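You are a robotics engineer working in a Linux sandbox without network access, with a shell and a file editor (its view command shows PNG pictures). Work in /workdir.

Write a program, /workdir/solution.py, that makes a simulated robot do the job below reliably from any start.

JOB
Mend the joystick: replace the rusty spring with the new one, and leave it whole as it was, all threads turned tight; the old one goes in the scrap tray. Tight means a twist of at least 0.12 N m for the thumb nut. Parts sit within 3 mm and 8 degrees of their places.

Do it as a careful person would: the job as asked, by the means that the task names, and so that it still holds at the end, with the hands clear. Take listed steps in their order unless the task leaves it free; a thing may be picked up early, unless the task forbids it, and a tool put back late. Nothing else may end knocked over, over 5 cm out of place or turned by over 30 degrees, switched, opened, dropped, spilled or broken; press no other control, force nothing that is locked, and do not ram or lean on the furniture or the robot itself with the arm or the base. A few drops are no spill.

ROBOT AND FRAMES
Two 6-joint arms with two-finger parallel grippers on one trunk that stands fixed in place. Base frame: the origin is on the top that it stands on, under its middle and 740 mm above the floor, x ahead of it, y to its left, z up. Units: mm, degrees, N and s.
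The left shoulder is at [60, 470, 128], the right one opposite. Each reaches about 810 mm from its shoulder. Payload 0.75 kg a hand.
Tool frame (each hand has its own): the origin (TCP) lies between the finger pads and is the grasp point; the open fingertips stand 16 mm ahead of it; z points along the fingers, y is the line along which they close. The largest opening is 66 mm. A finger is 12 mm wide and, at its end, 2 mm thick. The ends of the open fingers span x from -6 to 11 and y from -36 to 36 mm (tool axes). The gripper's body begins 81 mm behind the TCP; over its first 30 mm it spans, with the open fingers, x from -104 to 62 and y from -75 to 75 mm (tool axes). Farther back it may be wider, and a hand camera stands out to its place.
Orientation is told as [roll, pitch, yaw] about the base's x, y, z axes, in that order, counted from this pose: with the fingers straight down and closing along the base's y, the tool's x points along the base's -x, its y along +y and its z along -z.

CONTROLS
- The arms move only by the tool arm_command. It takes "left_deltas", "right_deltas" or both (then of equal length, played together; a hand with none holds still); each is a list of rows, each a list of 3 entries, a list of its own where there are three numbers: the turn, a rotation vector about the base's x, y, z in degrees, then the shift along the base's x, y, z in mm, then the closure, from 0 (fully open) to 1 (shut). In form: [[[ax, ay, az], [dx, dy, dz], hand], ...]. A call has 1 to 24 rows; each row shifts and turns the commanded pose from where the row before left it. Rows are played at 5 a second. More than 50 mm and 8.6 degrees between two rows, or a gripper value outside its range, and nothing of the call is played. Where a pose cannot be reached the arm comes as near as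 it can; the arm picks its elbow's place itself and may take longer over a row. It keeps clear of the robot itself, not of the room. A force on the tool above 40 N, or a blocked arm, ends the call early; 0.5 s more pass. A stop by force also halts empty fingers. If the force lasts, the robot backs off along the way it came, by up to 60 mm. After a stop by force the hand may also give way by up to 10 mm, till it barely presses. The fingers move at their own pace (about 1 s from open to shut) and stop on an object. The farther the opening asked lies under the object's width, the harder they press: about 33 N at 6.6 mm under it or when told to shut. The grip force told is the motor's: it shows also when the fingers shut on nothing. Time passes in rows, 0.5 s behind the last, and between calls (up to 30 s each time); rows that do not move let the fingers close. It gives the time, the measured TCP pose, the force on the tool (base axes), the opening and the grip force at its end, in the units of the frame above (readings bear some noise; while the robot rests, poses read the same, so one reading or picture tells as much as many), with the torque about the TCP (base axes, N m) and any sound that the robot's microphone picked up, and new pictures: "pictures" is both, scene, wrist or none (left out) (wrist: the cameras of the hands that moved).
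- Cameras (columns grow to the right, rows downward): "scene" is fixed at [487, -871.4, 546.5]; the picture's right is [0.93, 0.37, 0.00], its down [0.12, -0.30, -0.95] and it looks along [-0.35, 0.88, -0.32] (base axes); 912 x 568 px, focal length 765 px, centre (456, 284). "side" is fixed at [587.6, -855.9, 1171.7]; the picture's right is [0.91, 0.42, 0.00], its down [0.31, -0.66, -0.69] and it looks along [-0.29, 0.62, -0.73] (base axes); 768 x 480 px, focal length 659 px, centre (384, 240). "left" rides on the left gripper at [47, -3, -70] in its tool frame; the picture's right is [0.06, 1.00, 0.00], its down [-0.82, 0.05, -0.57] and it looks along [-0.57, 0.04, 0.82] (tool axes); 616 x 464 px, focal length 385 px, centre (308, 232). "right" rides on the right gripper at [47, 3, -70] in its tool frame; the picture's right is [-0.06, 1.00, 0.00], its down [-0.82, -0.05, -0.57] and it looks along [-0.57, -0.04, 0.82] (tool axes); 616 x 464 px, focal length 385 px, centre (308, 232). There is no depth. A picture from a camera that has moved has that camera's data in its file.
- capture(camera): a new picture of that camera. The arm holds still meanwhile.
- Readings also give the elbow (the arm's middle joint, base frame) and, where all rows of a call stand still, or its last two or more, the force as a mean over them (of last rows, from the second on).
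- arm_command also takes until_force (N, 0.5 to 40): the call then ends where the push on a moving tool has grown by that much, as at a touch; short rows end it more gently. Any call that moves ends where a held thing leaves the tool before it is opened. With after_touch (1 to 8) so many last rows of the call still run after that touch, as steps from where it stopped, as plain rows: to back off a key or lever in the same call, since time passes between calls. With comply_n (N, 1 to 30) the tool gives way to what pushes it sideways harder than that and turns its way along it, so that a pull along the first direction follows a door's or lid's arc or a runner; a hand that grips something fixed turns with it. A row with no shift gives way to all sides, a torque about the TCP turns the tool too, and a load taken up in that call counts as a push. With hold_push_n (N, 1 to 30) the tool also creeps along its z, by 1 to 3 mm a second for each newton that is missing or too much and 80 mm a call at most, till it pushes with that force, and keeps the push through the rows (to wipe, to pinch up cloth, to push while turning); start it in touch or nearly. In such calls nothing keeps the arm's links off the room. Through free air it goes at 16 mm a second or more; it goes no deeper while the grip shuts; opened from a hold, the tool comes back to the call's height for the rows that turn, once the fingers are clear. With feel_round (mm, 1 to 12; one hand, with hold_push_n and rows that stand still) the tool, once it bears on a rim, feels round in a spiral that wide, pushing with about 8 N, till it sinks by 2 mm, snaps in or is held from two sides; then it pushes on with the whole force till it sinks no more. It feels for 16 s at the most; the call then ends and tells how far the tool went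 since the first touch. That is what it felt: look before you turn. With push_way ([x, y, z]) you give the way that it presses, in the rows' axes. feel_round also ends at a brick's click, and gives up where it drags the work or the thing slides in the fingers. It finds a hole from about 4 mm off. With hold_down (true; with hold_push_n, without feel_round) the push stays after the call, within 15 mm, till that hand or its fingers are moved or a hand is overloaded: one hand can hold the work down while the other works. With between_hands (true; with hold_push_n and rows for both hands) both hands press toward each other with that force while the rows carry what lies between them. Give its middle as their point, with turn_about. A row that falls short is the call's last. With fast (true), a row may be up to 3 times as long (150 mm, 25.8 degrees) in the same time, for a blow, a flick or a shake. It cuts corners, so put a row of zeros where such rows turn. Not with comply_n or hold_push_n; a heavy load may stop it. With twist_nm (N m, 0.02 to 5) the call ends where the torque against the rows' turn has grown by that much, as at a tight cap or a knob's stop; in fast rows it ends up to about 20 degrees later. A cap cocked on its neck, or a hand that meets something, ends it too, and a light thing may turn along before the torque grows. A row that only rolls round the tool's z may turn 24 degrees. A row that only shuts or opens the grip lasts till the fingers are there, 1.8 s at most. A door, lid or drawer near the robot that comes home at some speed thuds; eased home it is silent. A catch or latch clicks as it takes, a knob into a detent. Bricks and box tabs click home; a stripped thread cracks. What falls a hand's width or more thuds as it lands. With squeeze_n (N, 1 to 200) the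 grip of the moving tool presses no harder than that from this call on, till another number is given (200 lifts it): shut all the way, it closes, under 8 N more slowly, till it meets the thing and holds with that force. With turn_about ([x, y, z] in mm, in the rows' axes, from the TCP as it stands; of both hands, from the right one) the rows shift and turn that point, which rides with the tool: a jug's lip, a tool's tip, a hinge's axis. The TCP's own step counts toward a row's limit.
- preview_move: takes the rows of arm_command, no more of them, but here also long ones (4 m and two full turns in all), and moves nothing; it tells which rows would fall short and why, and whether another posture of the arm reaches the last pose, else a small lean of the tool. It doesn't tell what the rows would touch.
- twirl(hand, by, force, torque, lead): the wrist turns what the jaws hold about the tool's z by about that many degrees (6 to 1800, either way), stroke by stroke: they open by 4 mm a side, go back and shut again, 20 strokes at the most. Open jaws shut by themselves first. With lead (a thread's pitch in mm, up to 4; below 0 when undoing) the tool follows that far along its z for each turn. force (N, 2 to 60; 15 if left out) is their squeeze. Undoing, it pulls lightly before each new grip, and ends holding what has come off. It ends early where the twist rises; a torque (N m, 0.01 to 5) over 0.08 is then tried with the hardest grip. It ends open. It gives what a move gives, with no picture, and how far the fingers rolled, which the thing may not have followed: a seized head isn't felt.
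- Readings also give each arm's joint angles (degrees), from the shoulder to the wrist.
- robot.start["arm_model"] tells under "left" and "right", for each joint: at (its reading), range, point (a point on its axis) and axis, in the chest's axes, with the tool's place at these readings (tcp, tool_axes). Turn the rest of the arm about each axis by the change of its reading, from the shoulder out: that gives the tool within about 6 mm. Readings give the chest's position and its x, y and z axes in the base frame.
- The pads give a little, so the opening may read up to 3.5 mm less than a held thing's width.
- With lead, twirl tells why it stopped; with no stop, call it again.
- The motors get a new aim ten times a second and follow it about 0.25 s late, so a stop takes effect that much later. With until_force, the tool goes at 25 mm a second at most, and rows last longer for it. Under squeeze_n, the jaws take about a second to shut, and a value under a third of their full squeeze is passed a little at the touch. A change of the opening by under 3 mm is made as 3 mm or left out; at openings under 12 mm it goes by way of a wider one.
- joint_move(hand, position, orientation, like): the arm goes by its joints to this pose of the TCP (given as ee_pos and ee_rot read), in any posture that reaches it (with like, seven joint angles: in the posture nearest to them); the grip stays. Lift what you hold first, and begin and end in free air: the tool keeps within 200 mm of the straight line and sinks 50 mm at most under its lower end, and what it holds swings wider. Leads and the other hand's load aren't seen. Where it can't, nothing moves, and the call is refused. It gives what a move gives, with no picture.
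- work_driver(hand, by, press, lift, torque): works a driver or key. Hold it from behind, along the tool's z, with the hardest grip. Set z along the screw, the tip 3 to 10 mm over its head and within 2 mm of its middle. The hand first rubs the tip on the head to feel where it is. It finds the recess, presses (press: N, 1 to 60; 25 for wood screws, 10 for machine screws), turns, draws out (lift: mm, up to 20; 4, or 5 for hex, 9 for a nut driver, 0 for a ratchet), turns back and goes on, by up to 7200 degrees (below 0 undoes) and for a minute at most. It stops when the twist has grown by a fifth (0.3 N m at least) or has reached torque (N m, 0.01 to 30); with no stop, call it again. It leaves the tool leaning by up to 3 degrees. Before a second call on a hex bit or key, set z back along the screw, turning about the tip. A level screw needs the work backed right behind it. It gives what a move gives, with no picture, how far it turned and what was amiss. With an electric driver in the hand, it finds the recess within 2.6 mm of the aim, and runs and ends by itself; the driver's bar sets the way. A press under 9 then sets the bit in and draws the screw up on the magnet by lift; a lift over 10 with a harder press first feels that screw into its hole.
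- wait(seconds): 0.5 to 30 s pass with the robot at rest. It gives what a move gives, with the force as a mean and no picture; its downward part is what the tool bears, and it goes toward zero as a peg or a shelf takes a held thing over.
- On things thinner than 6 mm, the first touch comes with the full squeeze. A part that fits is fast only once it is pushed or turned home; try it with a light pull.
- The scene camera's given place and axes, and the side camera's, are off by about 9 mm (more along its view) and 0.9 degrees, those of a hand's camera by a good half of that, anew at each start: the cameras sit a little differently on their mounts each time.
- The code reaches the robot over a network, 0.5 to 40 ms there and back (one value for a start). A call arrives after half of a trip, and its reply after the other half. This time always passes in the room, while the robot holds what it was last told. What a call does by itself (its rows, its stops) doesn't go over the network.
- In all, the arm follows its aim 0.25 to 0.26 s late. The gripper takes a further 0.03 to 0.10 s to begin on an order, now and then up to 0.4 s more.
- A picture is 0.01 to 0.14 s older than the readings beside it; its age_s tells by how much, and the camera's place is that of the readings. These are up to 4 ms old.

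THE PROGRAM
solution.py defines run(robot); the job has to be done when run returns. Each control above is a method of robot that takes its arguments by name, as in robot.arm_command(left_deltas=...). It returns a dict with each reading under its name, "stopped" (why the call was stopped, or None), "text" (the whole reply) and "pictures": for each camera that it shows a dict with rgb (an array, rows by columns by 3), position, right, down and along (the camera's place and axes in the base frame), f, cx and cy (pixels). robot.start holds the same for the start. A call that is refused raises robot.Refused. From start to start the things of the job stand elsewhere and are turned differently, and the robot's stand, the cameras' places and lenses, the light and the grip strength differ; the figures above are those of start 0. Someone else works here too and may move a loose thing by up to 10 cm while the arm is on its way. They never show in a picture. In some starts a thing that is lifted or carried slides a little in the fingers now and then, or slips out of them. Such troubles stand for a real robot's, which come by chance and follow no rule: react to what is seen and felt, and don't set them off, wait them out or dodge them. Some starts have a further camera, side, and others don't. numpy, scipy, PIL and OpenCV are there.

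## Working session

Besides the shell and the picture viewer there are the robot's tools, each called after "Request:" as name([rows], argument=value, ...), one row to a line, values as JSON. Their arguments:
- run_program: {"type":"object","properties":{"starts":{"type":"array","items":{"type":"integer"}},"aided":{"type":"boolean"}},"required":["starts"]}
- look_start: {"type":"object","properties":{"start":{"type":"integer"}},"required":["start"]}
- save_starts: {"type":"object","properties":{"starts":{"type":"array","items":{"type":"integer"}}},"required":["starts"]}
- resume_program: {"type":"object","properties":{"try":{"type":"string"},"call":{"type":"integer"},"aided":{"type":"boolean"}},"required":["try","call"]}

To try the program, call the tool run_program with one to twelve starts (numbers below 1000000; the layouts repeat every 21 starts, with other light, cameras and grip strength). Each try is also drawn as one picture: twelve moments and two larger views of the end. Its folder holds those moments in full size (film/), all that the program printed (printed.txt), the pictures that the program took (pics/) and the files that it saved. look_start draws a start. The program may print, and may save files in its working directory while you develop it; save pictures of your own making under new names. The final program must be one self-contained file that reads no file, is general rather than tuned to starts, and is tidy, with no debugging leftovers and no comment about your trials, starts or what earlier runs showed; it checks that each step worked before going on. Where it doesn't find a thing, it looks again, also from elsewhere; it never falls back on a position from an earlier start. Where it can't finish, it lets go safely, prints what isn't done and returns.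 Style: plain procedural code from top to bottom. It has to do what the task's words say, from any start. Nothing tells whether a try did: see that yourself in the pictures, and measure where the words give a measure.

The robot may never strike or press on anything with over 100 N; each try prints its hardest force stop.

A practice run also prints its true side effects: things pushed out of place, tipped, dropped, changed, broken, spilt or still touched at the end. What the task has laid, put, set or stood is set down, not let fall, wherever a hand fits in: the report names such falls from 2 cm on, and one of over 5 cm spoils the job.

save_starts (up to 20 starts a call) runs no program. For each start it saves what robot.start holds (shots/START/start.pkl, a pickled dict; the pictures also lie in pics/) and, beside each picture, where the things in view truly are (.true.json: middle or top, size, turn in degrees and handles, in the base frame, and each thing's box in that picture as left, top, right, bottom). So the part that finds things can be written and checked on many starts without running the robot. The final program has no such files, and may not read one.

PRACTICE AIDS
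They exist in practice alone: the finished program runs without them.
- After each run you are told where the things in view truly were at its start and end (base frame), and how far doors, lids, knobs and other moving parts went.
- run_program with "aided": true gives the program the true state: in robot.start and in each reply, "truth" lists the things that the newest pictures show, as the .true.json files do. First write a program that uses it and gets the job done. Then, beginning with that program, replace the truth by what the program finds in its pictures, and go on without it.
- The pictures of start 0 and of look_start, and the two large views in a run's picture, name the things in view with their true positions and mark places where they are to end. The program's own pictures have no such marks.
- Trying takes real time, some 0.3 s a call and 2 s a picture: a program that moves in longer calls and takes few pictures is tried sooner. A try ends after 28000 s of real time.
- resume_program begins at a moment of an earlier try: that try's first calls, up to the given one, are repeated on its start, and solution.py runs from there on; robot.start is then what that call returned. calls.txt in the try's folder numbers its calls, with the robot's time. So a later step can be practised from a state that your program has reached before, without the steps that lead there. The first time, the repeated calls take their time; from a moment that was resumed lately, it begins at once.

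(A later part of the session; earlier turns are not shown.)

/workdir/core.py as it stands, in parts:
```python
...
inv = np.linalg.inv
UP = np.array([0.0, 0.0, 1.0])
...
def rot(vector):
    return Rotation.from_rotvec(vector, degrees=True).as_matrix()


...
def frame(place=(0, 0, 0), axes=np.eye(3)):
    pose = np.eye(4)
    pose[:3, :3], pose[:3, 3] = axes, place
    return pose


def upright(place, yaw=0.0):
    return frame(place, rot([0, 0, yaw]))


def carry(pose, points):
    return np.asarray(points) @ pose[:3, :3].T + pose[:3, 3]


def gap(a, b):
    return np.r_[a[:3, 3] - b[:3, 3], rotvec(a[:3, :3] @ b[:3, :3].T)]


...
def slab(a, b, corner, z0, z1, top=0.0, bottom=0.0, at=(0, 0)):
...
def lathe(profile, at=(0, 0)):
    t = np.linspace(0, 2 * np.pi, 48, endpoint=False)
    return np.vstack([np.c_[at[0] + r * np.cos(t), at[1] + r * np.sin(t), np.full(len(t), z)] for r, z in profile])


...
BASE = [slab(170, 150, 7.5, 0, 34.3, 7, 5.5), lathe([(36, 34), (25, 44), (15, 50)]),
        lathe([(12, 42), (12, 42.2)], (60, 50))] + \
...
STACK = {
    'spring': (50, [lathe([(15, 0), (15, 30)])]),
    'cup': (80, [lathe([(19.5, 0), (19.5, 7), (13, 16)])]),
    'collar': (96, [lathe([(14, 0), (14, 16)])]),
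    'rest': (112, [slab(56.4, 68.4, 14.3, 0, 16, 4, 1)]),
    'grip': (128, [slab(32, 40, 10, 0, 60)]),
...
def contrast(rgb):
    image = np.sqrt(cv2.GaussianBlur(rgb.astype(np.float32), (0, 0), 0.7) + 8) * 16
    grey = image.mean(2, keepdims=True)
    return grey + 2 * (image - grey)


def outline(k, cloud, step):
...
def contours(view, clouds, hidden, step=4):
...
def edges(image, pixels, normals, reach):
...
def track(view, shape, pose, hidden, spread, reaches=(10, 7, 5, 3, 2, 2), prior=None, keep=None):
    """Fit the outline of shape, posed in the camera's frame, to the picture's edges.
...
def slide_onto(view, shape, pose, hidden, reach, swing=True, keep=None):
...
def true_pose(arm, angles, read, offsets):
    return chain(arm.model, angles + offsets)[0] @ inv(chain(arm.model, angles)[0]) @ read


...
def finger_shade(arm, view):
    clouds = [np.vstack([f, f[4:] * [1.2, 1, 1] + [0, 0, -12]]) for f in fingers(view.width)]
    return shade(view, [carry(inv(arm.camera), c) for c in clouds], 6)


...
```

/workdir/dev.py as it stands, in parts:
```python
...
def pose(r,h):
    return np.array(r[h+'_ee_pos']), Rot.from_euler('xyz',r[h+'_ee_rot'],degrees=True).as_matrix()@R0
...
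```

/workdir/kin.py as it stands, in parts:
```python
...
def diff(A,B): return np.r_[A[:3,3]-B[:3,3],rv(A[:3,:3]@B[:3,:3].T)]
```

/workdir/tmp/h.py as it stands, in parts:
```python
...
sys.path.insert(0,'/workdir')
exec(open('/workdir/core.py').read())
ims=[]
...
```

View /workdir/tmp/m.png

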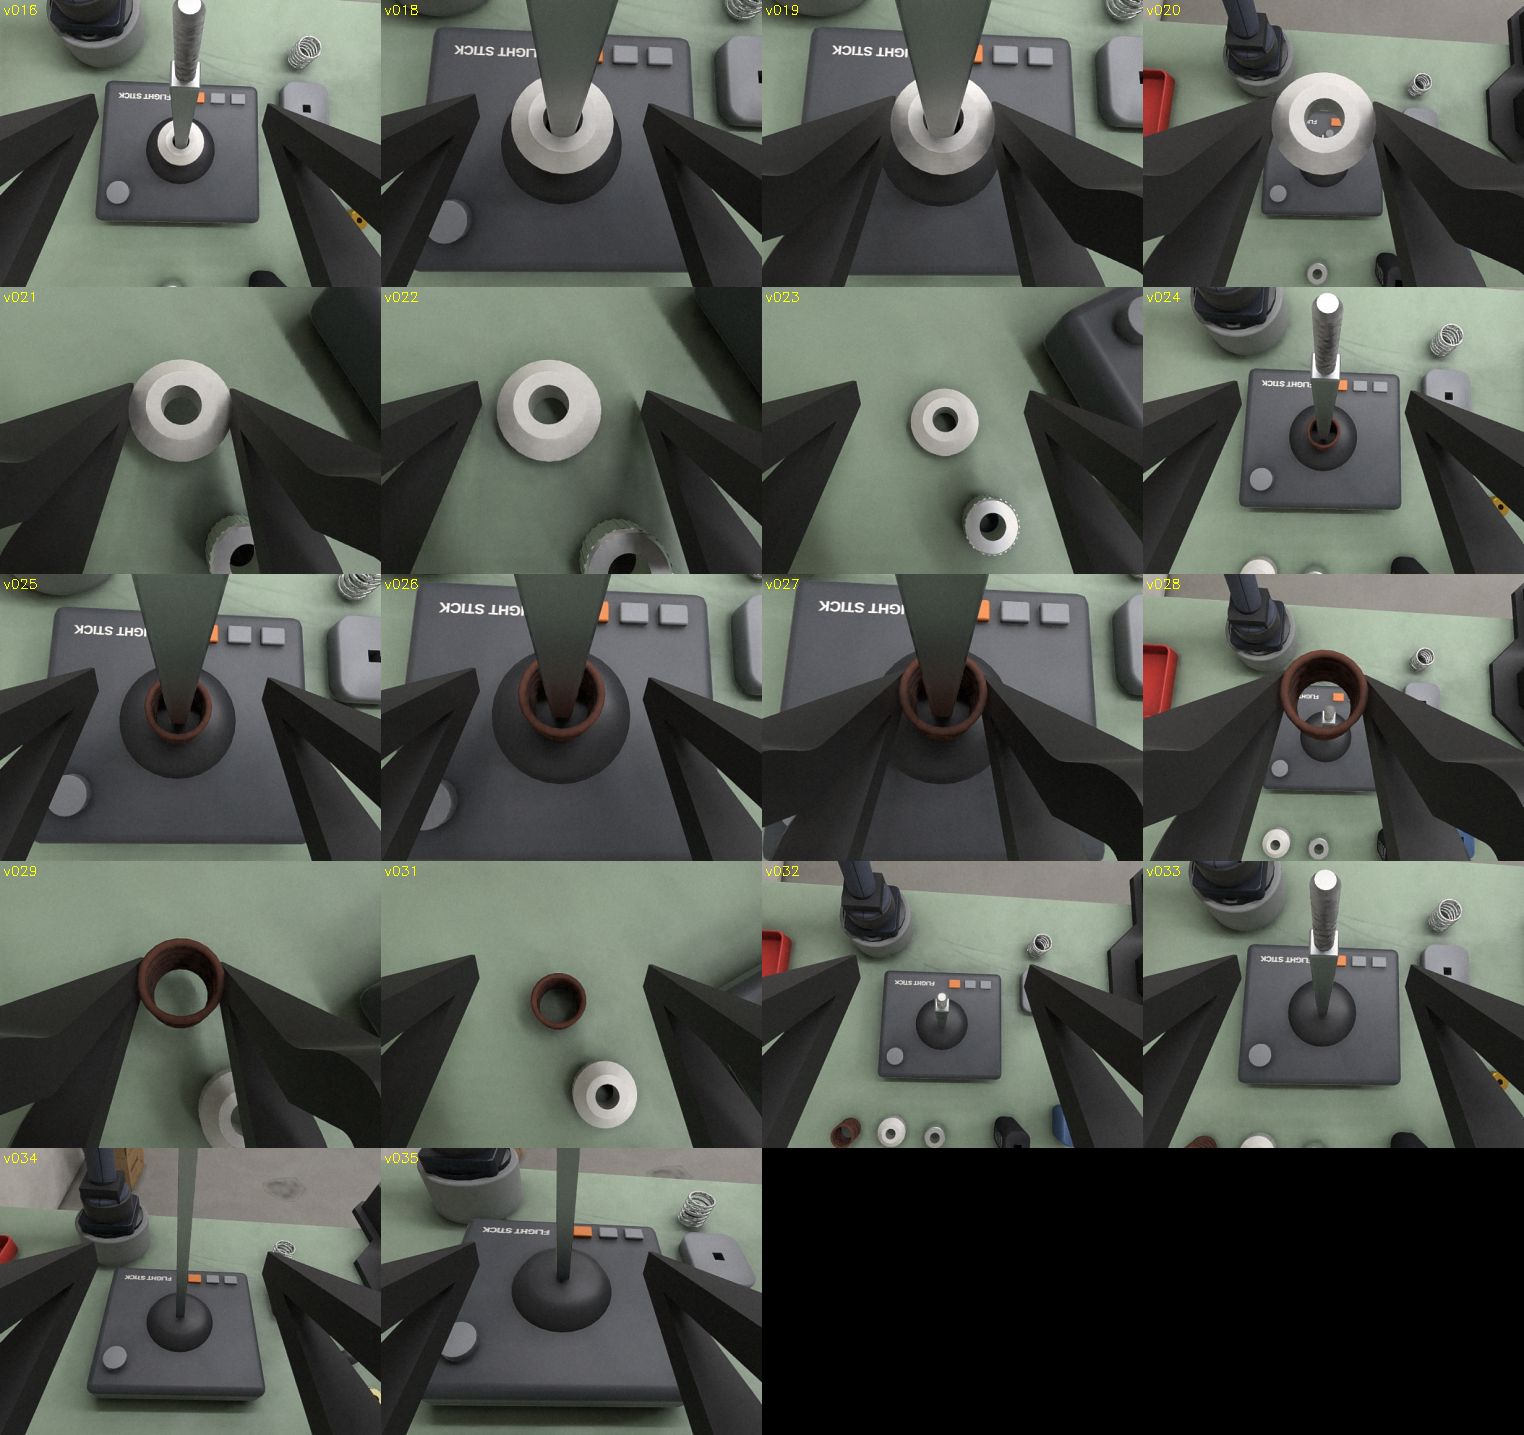

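```bash
cd /workdir
cat > fit2.py <<'E'
import pickle,sys
exec(open('/workdir/core.py').read())
np.set_printoptions(linewidth=200, suppress=True, precision=2)
logs={}
def V(run,i):
    if run not in logs: logs[run]=pickle.load(open(f'/workdir/runs/{run}_start1/log.pkl','rb'))
    d=logs[run]['views'][i]; v=SimpleNamespace(**d); v.image=contrast(v.rgb); v.name=f'{run}/{i}'
    v.hidden=finger_shade(SimpleNamespace(camera=v.camera),v); v.eye=v.pose@v.camera
    return v
def sd(k,cloud,px):
    P=outline(k,cloud,1e6)[3]; side=np.diff(P,axis=0); L=np.hypot(*side.T); ok=L>1e-6
    n=np.c_[side[:,1],-side[:,0]][ok]/L[ok,None]
    return (px@n.T-(P[:-1][ok]*n).sum(1)).max(1)
def draw(v,shape,pose,crop=None):
    im=(255*(v.rgb/255.)**0.6).astype(np.uint8)[:,:,::-1]; S=3
    im=cv2.resize(im,None,fx=S,fy=S,interpolation=cv2.INTER_CUBIC)
    pts,px,n,idx=contours(v,[carry(pose,c) for c in shape],v.hidden)
    for p in px: cv2.circle(im,tuple(((p+.5)*S).astype(int)),1,(0,0,255),-1)
    c=px.mean(0)*S; h=int(max(np.ptp(px,axis=0).max()*S/2+40,120))
    im=cv2.getRectSubPix(im,(2*h,2*h),tuple(map(float,c)))
    im=cv2.resize(im,(500,500),interpolation=cv2.INTER_AREA); cv2.putText(im,v.name,(3,14),0,0.45,(0,255,255),1)
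    return im
def fit(make,p0,items,spread=(4,4,4,1,1,3),out='/workdir/tmp/m.png',reach=25):
    names=list(p0); p=np.array([p0[n] for n in names],float)
    mk=lambda p:make(**dict(zip(names,p)))
    priors=[inv(v.eye)@P for v,P in items]
    poses=[slide_onto(v,mk(p),P,v.hidden,reach) for (v,_),P in zip(items,priors)]
    for it,reaches in enumerate([(10,7,5),(5,4),(3,),(2,)]):
        E=[]
        for j,(v,_) in enumerate(items):
            poses[j],q,_=track(v,mk(p),poses[j],v.hidden,spread,reaches,priors[j])
            pts,px,n,idx=contours(v,[carry(poses[j],c) for c in mk(p)],v.hidden)
            o,s=edges(v.image,px,n,reaches[-1]); g=s>3
            E.append(((px+o[:,None]*n)[g],idx[g]))
        def res(x):
            sh=mk(x[:len(p)]); r=[(x[:len(p)]-p)/2]
            for j,(v,_) in enumerate(items):
                d=x[len(p)+6*j:][:6]; P=poses[j]@frame(d[:3],rot(d[3:]))
                r.append(gap(inv(priors[j])@P,np.eye(4))/np.array(spread)*0.5)
                for i in np.unique(E[j][1]): r.append(sd(v.k,carry(P,sh[i]),E[j][0][E[j][1]==i]))
            return np.concatenate(r)
        f=least_squares(res,np.r_[p,np.zeros(6*len(items))+1e-3],loss='cauchy',f_scale=0.5,max_nfev=8,diff_step=None)
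        p=f.x[:len(names)]
        for j in range(len(items)):
            d=f.x[len(p)+6*j:][:6]; poses[j]=poses[j]@frame(d[:3],rot(d[3:]))
    print({n:round(float(x),2) for n,x in zip(names,p)},'med',np.median(abs(f.fun)))
    for j,(v,_) in enumerate(items):
        print('  ',v.name,gap(inv(priors[j])@poses[j],np.eye(4)),'q %.2f'%track(v,mk(p),poses[j],v.hidden,spread,(2,))[1])
    return [draw(v,mk(p),P) for (v,_),P in zip(items,poses)]
def show(ims,nc=3):
    ims=ims+[np.zeros_like(ims[0])]*(-len(ims)%nc)
    cv2.imwrite('/workdir/tmp/m.png',np.vstack([np.hstack(ims[i:i+nc]) for i in range(0,len(ims),nc)]))
def held(run,i0,P0,i):
    a,b=V(run,i0),V(run,i); return b,b.pose@inv(a.pose)@P0
J=lambda z:upright([147.0,102.3,z],-89.5)
E
cat > tmp/f1.py <<'E'
exec(open('/workdir/fit2.py').read())
ims=[]
ims+=fit(lambda c,t,b,h:[slab(44,48,c,0,32,t,b),slab(h,h,0,32,32)],dict(c=10.3,t=4.2,b=3,h=9),[held('012',6,J(188),7),held('012',6,J(188),8),(V('012',10),upright([281,289,0],-90))])
ims+=fit(lambda c,t,b,h:[slab(32,40,c,0,60,t,b),slab(h,h,0,60,60)],dict(c=10,t=2,b=2,h=9),[held('012',15,J(128),16),held('012',15,J(128),17),(V('012',19),upright([299,200,0],-90))])
ims+=fit(lambda c,t,b,h:[slab(56,68,c,0,16,t,b),slab(h,h,0,16,16)],dict(c=14.3,t=4,b=1,h=9),[held('014',3,J(112),4),held('014',3,J(112),5),(V('014',7),upright([91,249,0],-90))])
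show(ims)
E
python3 tmp/f1.py
```

```text
{'c': 9.72, 't': 4.92, 'b': 0.3, 'h': 9.77} med 0.23845486219141776
   012/7 [-0.78  1.06  0.49  0.46  0.16 -0.7 ] q 0.87
   012/8 [-0.66  1.18  0.33  0.52 -0.11 -0.57] q 0.89
   012/10 [-1.01  0.05  1.27  0.48 -0.06  0.15] q 0.93
{'c': 11.21, 't': 2.1, 'b': 2.42, 'h': 9.9} med 0.270262027333672
   012/16 [-1.09  0.65  0.46 -0.21  0.71  0.7 ] q 0.91
   012/17 [-1.06  0.7   0.25 -0.3   0.73  0.67] q 0.89
   012/19 [-2.14 -0.77  0.73 -0.16  0.51  0.69] q 0.94
{'c': 14.14, 't': 2.21, 'b': 1.0, 'h': 9.79} med 0.23741444530956457
   014/4 [-0.72  1.04  0.86 -0.18 -0.28 -0.25] q 0.95
   014/5 [-0.74  1.1   0.91  0.02 -0.15 -0.3 ] q 0.94
   014/7 [-1.42 -1.08 -0.47 -0.12  1.33  0.42] q 0.95
```

View /workdir/tmp/m.png

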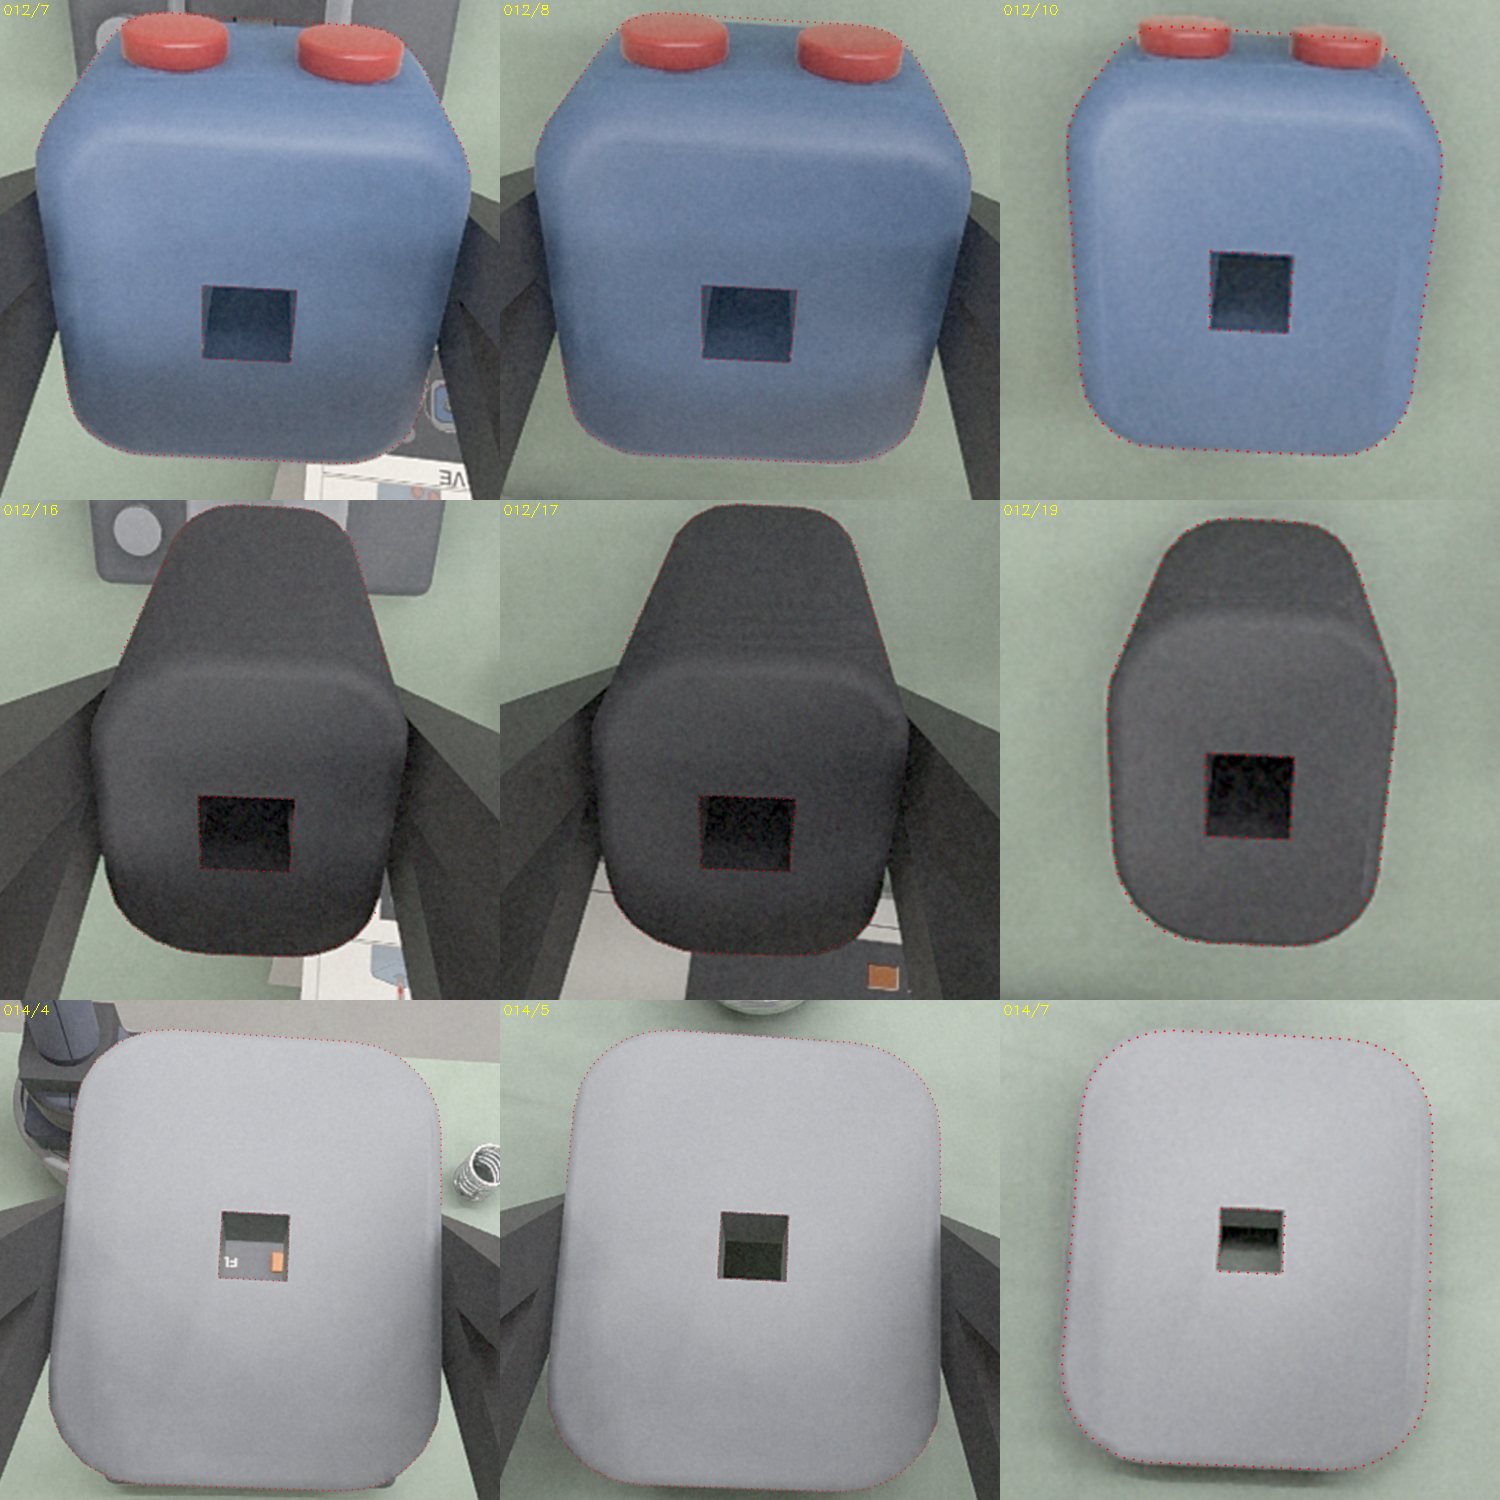

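```bash
cd /workdir && cat > tmp/f2.py <<'E'
exec(open('/workdir/fit2.py').read())
ims=[]
def button(x,z,r,y0=-24,y1=-27):
    c=lathe([(r,y0),(r,y1+0.8),(r-0.8,y1)]); return np.c_[c[:,0]+x,c[:,2],c[:,1]+z]
ims+=fit(lambda c,t,b,h,x,z,r:[slab(44,48,c,0,32,t,b),button(x,z,r),button(-x,z,r),slab(h,h,0,32,32)],dict(c=10,t=5,b=4,h=9.8,x=10,z=17,r=6),[held('012',6,J(188),8),(V('012',10),upright([281,289,0],-90))])
ims+=fit(lambda z,r,h:[lathe([(19,0),(19,z),(r,16)]),lathe([(r,16)]),lathe([(h,16)])],dict(z=7,r=12,h=7),[held('014',19,J(80),21),(V('014',23),upright([303,39,0],-90))],spread=(4,4,4,1,1,.01))
ims+=fit(lambda h,r:[lathe([(14,0),(14,15),(r,16)]),lathe([(h,16)])],dict(h=7,r=13.5),[held('014',11,J(96),13),(V('014',15),upright([304,100,0],-90))],spread=(4,4,4,1,1,.01))
ims+=fit(lambda h,z0,z1,r,n:[lathe([(n,0),(n,z0)]),lathe([(10.5,z0),(10.5,z1),(r,16)]),lathe([(h,16)])],dict(h=3.3,z0=5,z1=15,r=9.5,n=7),[(V('012',1),V('012',1).pose@frame([0,0,17],np.diag([1,-1,-1]))),(V('012',3),upright([216,305,0],-90))],spread=(4,4,4,1,1,.01))
ims+=fit(lambda w,h:[lathe([(15,w),(15,30-w),(15-w*.3,30-w*.3),(15-w,30)]),lathe([(h,28.5)])],dict(w=1.5,h=12),[held('014',27,J(50),29),(V('014',31),upright([303,-20,0],-90))],spread=(4,4,4,1,1,.01))
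ims+=fit(lambda w,z,r,t:BASE[:1]+BASE[2:]+[slab(w,w,0.5,50,z),lathe([(r,z),(r,t-.5),(r-.5,t)])],dict(w=8,z=219.5,r=3,t=247),[(V('014',33),J(0)),(V('012',20),J(0))],spread=(4,4,4,1,1,1),reach=5)
show(ims,4)
E
python3 tmp/f2.py
```

```text
{'c': 10.22, 't': 5.32, 'b': 3.87, 'h': 9.68, 'x': 9.01, 'z': 17.85, 'r': 5.34} med 0.1450913243700711
   012/8 [-0.7   0.83  0.87  0.58 -0.06 -0.7 ] q 0.92
   012/10 [-1.02 -0.2   2.1   0.65 -0.05  0.07] q 0.99
{'z': 9.96, 'r': 12.0, 'h': 6.85} med 0.09815018100067618
   014/21 [-0.73  0.88  0.89 -0.21 -0.01 -0.  ] q 0.90
   014/23 [-1.17 -2.61  1.89 -0.21 -0.22 -0.  ] q 0.93
{'h': 7.2, 'r': 13.5} med 0.08657250472961664
   014/13 [ 0.39 -0.02 -3.06  0.34  0.16  0.  ] q 0.81
   014/15 [ 0.96 -0.84 -8.29 -1.14 -1.67 -0.  ] q 1.00
{'h': 3.22, 'z0': 5.06, 'z1': 14.16, 'r': 9.33, 'n': 7.0} med 0.1675498965939255
   012/1 [-1.14 -0.08  1.75  0.41 -0.65  0.  ] q 1.00
   012/3 [-1.74  0.06  3.    0.55  0.11  0.  ] q 1.00
{'w': 1.56, 'h': 12.22} med 0.12817473157613435
   014/29 [-0.41  1.97  0.12 -0.    0.05 -0.  ] q 0.96
   014/31 [-0.39 -2.73  0.53  0.25  0.15  0.  ] q 0.95
{'w': 8.48, 'z': 216.19, 'r': 2.81, 't': 247.4} med 0.2521726496833594
   014/33 [-0.09  1.01  1.63 -0.27 -0.    0.65] q 0.86
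   012/20 [-0.55  0.46  1.44 -0.17  0.02  0.55] q 0.86
```

View /workdir/tmp/m.png

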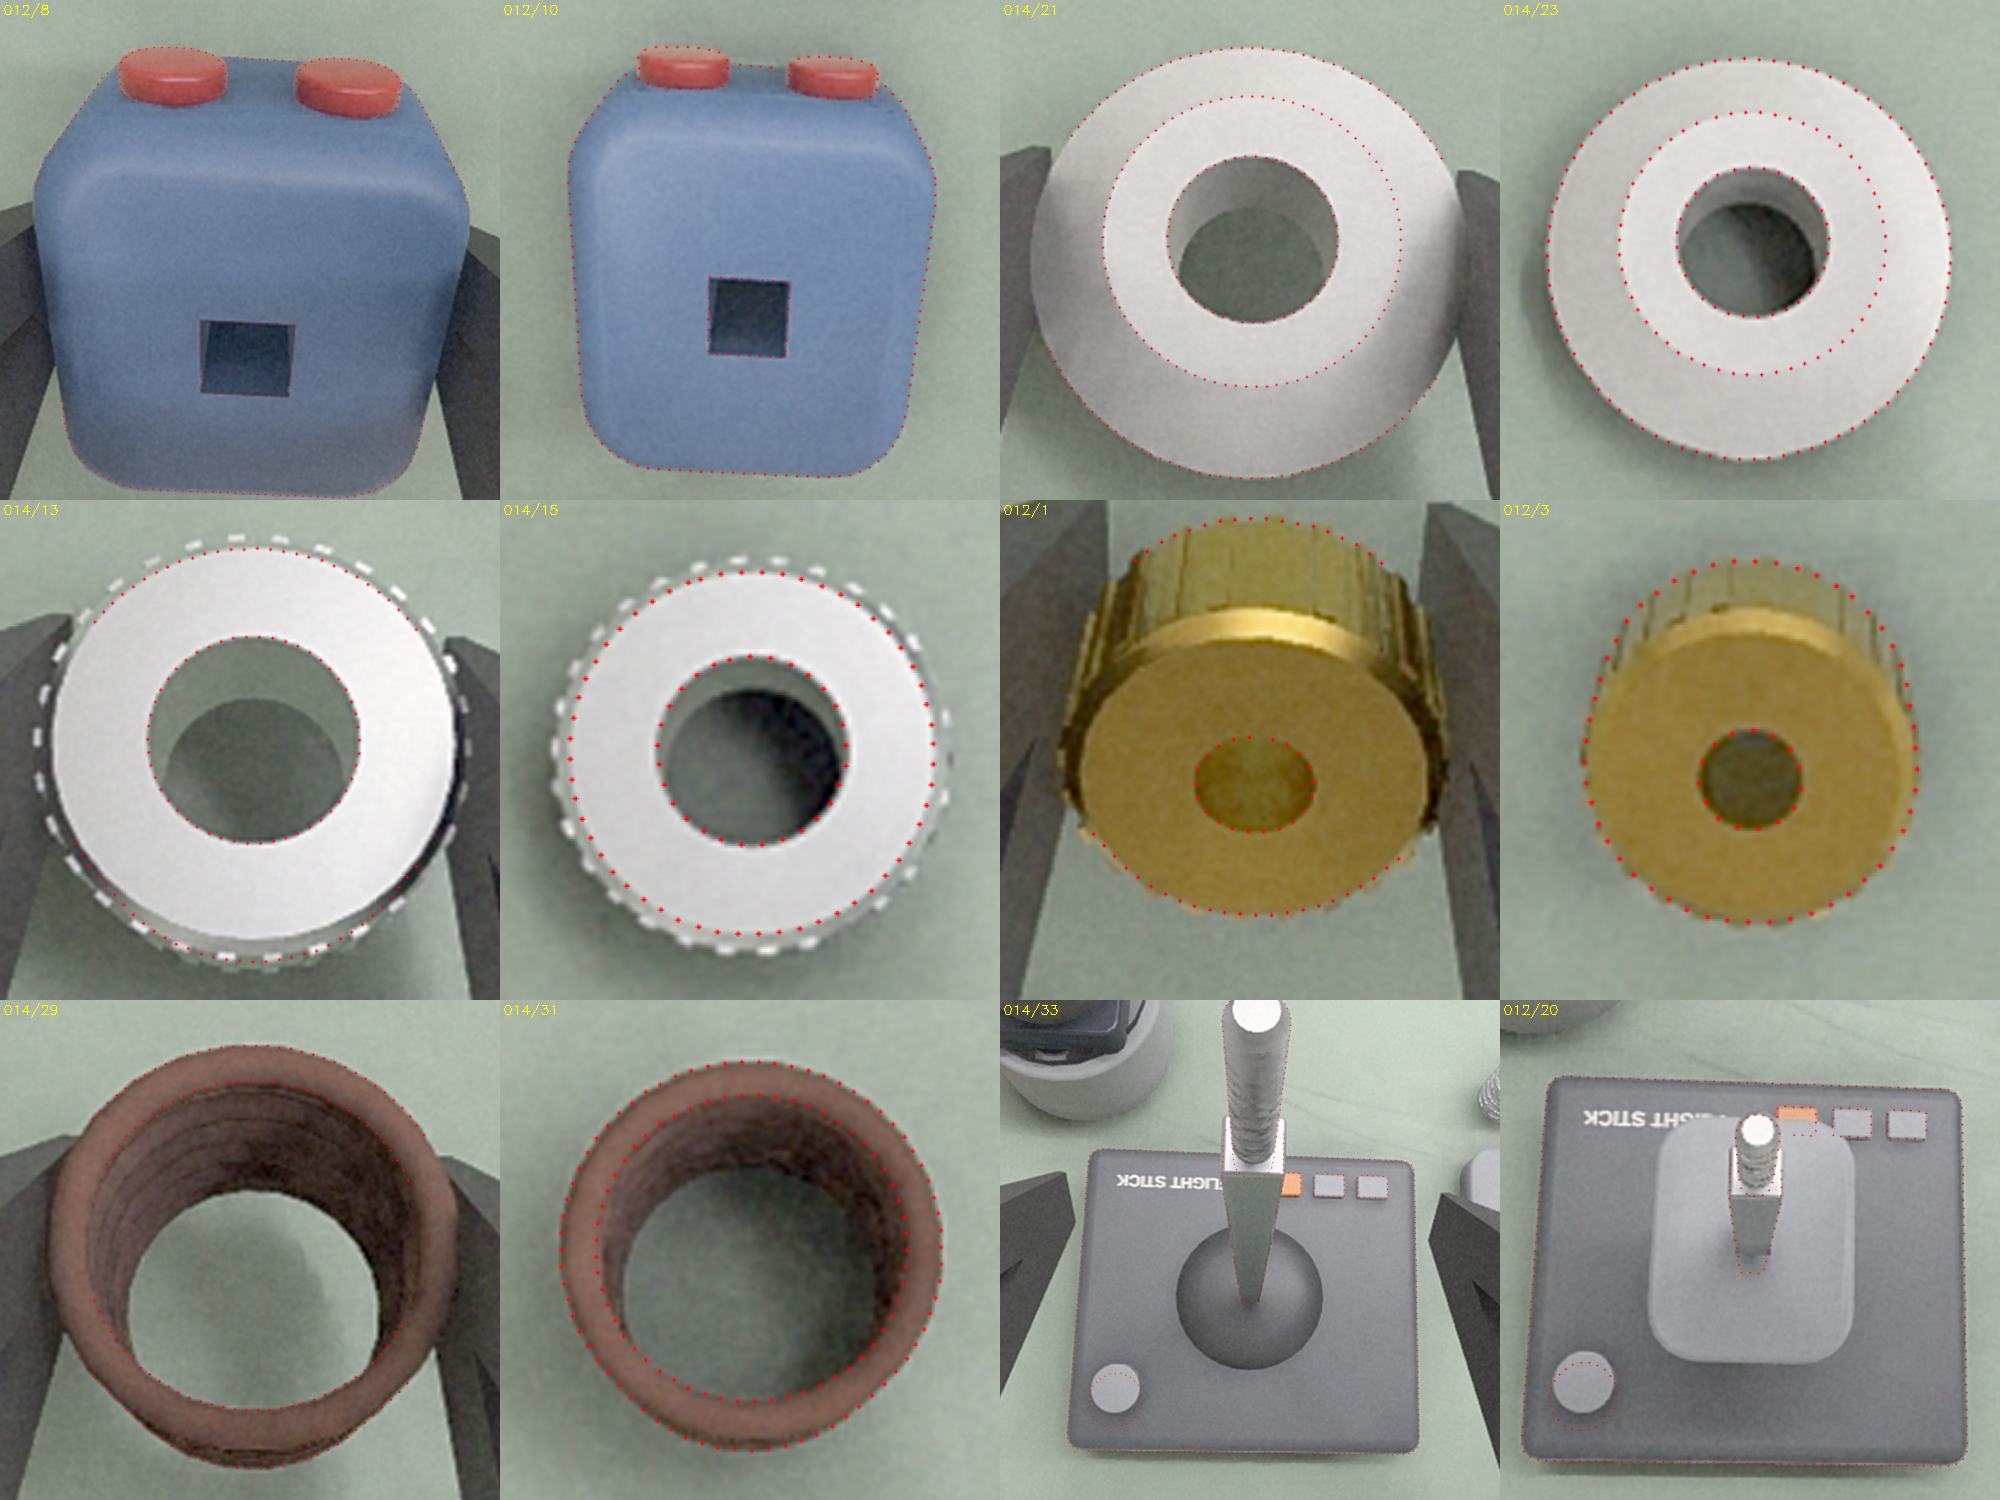

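```bash
cd /workdir && cat > tmp/f3.py <<'E'
exec(open('/workdir/fit2.py').read())
ims=[]
def mk(c,H,t,b,kx,ky,kr,kz,by,bz,ba,bb,w,z,r,top,d0,d1,d2,d3):
    return [slab(170,150,c,0,H,t,b),lathe([(d0,H),(d1,39),(d2,44),(d3,48),(8,50)]),lathe([(kr,kz)],(kx,ky))]+[slab(ba,bb,1,bz,bz,at=(x,by)) for x in (-16,-38,-60)]+[slab(w,w,0.5,50,z),lathe([(r,z),(r,top-.7),(r-.7,top)])]
ims+=fit(mk,dict(c=8,H=34,t=6,b=6,kx=60,ky=46,kr=11,kz=42,by=-57,bz=38,ba=15.2,bb=11.3,w=9,z=218,r=3,top=247,d0=35,d1=32,d2=26,d3=16),[(V('014',i),J(0)) for i in (32,33,34,35)],spread=(2,2,2,.5,.5,1),reach=5)
show(ims,2)
E
python3 tmp/f3.py
```

```text
{'c': 9.16, 'H': 35.58, 't': 9.08, 'b': 10.48, 'kx': 59.85, 'ky': 44.76, 'kr': 10.87, 'kz': 43.29, 'by': -56.19, 'bz': 38.55, 'ba': 15.02, 'bb': 11.22, 'w': 8.82, 'z': 214.32, 'r': 2.96, 'top': 244.69, 'd0': 35.7, 'd1': 31.85, 'd2': 26.0, 'd3': 16.0} med 0.11910638736173951
   014/32 [-0.07  0.84  2.05 -0.05 -0.07  0.62] q 0.94
   014/33 [-0.09  1.03  2.25  0.11  0.    0.69] q 0.94
   014/34 [-0.26  0.83  2.05 -0.26  0.03  0.54] q 0.99
   014/35 [ 0.06  1.31  1.77 -0.23  0.04  0.66] q 0.92
```

View /workdir/tmp/m.png

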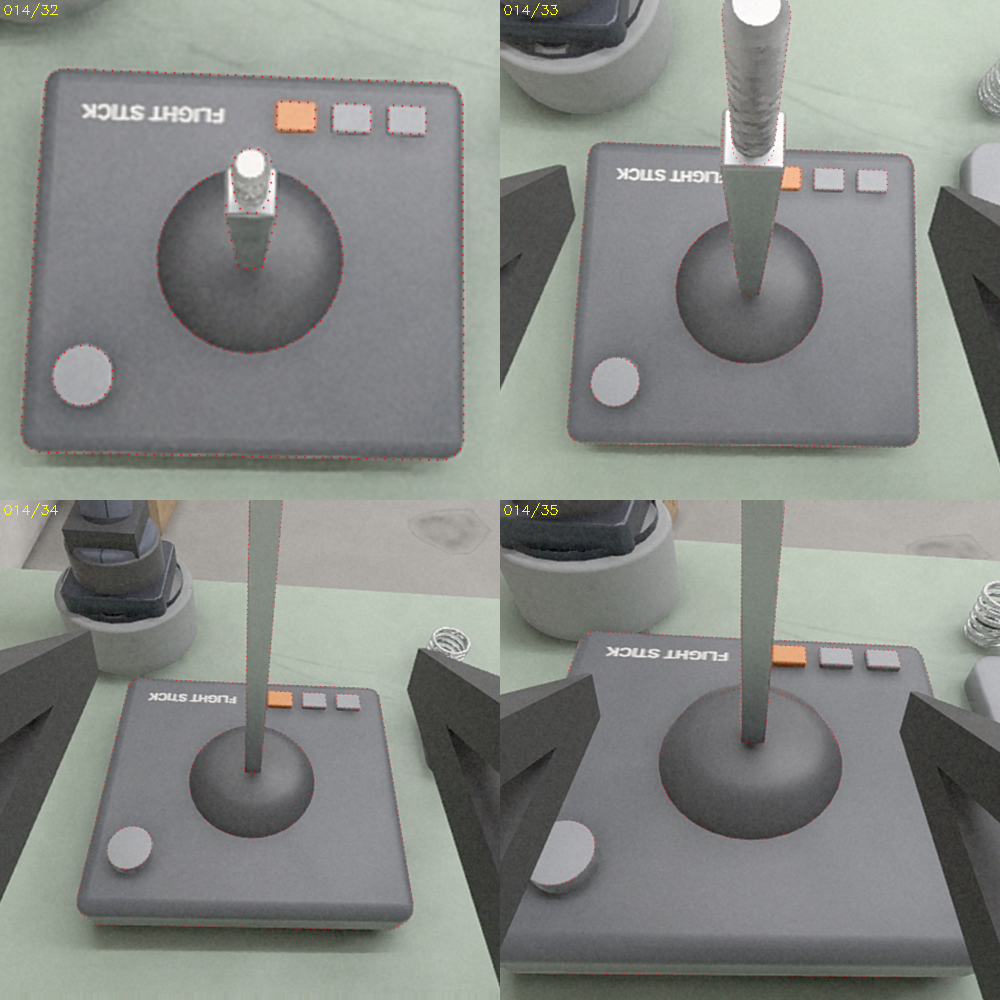

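```bash
cd /workdir && python3 - <<'E'
s=open('fit2.py').read()
s=s.replace("mk=lambda p:make(**dict(zip(names,p)))","mk=lambda p,v:make(**dict(zip(names,p)),**({'parts':v.parts} if hasattr(v,'parts') else {}))")
s=s.replace("mk(p)","mk(p,v)").replace("sh=mk(x[:len(p)]); r=","r=").replace("d=x[len(p)+6*j:][:6]; P=","sh=mk(x[:len(p)],v); d=x[len(p)+6*j:][:6]; P=")
open('fit2.py','w').write(s)
E
cat > tmp/f3.py <<'E'
exec(open('/workdir/fit2.py').read())
ims=[]
def button(x,z,r,y0=-24,y1=-27):
    c=lathe([(r,y0),(r,y1+0.8),(r-0.8,y1)]); return np.c_[c[:,0]+x,c[:,2],c[:,1]+z]
def mk(c,H,t,b,kx,ky,kr,kz,by,bz,ba,bb,w,z,d0,d1,d2,rt,rb,cz,cr,cr2,parts):
    S=dict(spring=(50,[lathe([(15,0),(15,30)])]),cup=(80,[lathe([(19,0),(19,9),(12,16)])]),collar=(96,[lathe([(13.6,0),(13.6,16)])]),rest=(112,[slab(56,68,14,0,16,rt,rb)]),grip=(128,[slab(32,40,11,0,60,2,2)]),head=(188,[slab(44,48,10,0,32,5,4.5),button(9,18,5.4),button(-9,18,5.4)]),nut=(221,[lathe([(10.4,5),(10.4,14.3),(9.3,16)])]),cap=(238,[lathe([(9,0),(9,cz),(cr2,15),(cr,16)])]))
    sh=[slab(170,150,c,0,H,t,b),lathe([(d0,H),(d1,41),(d2,45.5),(16,49),(8,50)]),lathe([(kr,kz)],(kx,ky))]+[slab(ba,bb,1,bz,bz,at=(x,by)) for x in (-16,-38,-60)]
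    for n in parts: sh+=[c+S[n][0]*UP for c in S[n][1]]
    if 'head' not in parts: sh+=[slab(w,w,0.5,S[parts[-1]][0]+16 if parts else 50,z),lathe([(3,z),(3,246.3),(2.3,247)])]
    return sh
items=[]
for i in (32,33,34,35):
    v=V('014',i); v.parts=[]; items.append((v,upright([148,102.3,0],-89)))
v=V('012',20); v.parts=list(STACK)[:4]; items.append((v,upright([148,102.3,0],-89)))
d=logs.setdefault('011',pickle.load(open('/workdir/runs/011_start1/log.pkl','rb')))
arm=pickle.load(open('/workdir/runs/011_start1/state_cap.pkl','rb'))[2][0]
for i in range(7):
    v=V('011',i); v.parts=list(STACK); v.camera=arm.camera; v.hidden=finger_shade(arm,v); v.eye=true_pose(arm,v.angles,v.read,arm.offsets)@arm.camera; items.append((v,upright([146.3,100.6,0],-89.8)))
ims+=fit(mk,dict(c=9,H=36,t=9,b=9,kx=60,ky=45,kr=11,kz=44,by=-56,bz=39,ba=15,bb=11.2,w=9,z=216,d0=36,d1=32,d2=26,rt=3,rb=3,cz=13,cr=6.4,cr2=8),items,spread=(2,2,1,.5,.5,1),reach=3)
show(ims,4)
E
python3 tmp/f3.py
```

```text
{'c': 8.74, 'H': 36.12, 't': 8.28, 'b': 9.77, 'kx': 60.03, 'ky': 44.97, 'kr': 10.94, 'kz': 43.87, 'by': -56.38, 'bz': 39.29, 'ba': 15.2, 'bb': 11.14, 'w': 8.85, 'z': 214.34, 'd0': 35.85, 'd1': 33.2, 'd2': 26.0, 'rt': 1.95, 'rb': 2.21, 'cz': 12.95, 'cr': 6.4, 'cr2': 7.66} med 0.1627037416991186
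   014/32 [-0.08 -0.27  0.54 -0.14 -0.09  0.1 ] q 0.92
   014/33 [-0.09 -0.19  0.55 -0.04 -0.01  0.14] q 0.88
   014/34 [-0.28 -0.46  0.74 -0.12  0.03  0.04] q 0.99
   014/35 [ 0.02  0.12  0.8  -0.04  0.05  0.15] q 0.93
   012/20 [-0.57 -0.66  0.62  0.06  0.    0.08] q 0.88
   011/0 [-0.23  0.39  0.63  0.16  0.11 -0.  ] q 0.98
   011/1 [-0.03 -0.06  0.35  0.04  0.02 -0.04] q 0.97
   011/2 [-0.22  0.35  0.86  0.03  0.02  0.04] q 0.93
   011/3 [-0.15  0.35  0.13  0.18 -0.02 -0.04] q 0.91
   011/4 [ 0.28  0.13  0.08  0.03 -0.13  0.04] q 0.94
   011/5 [ 0.25  0.32  0.16  0.03 -0.22  0.01] q 0.87
   011/6 [ 0.24  0.1  -0.3   0.03 -0.08  0.05] q 0.94
```

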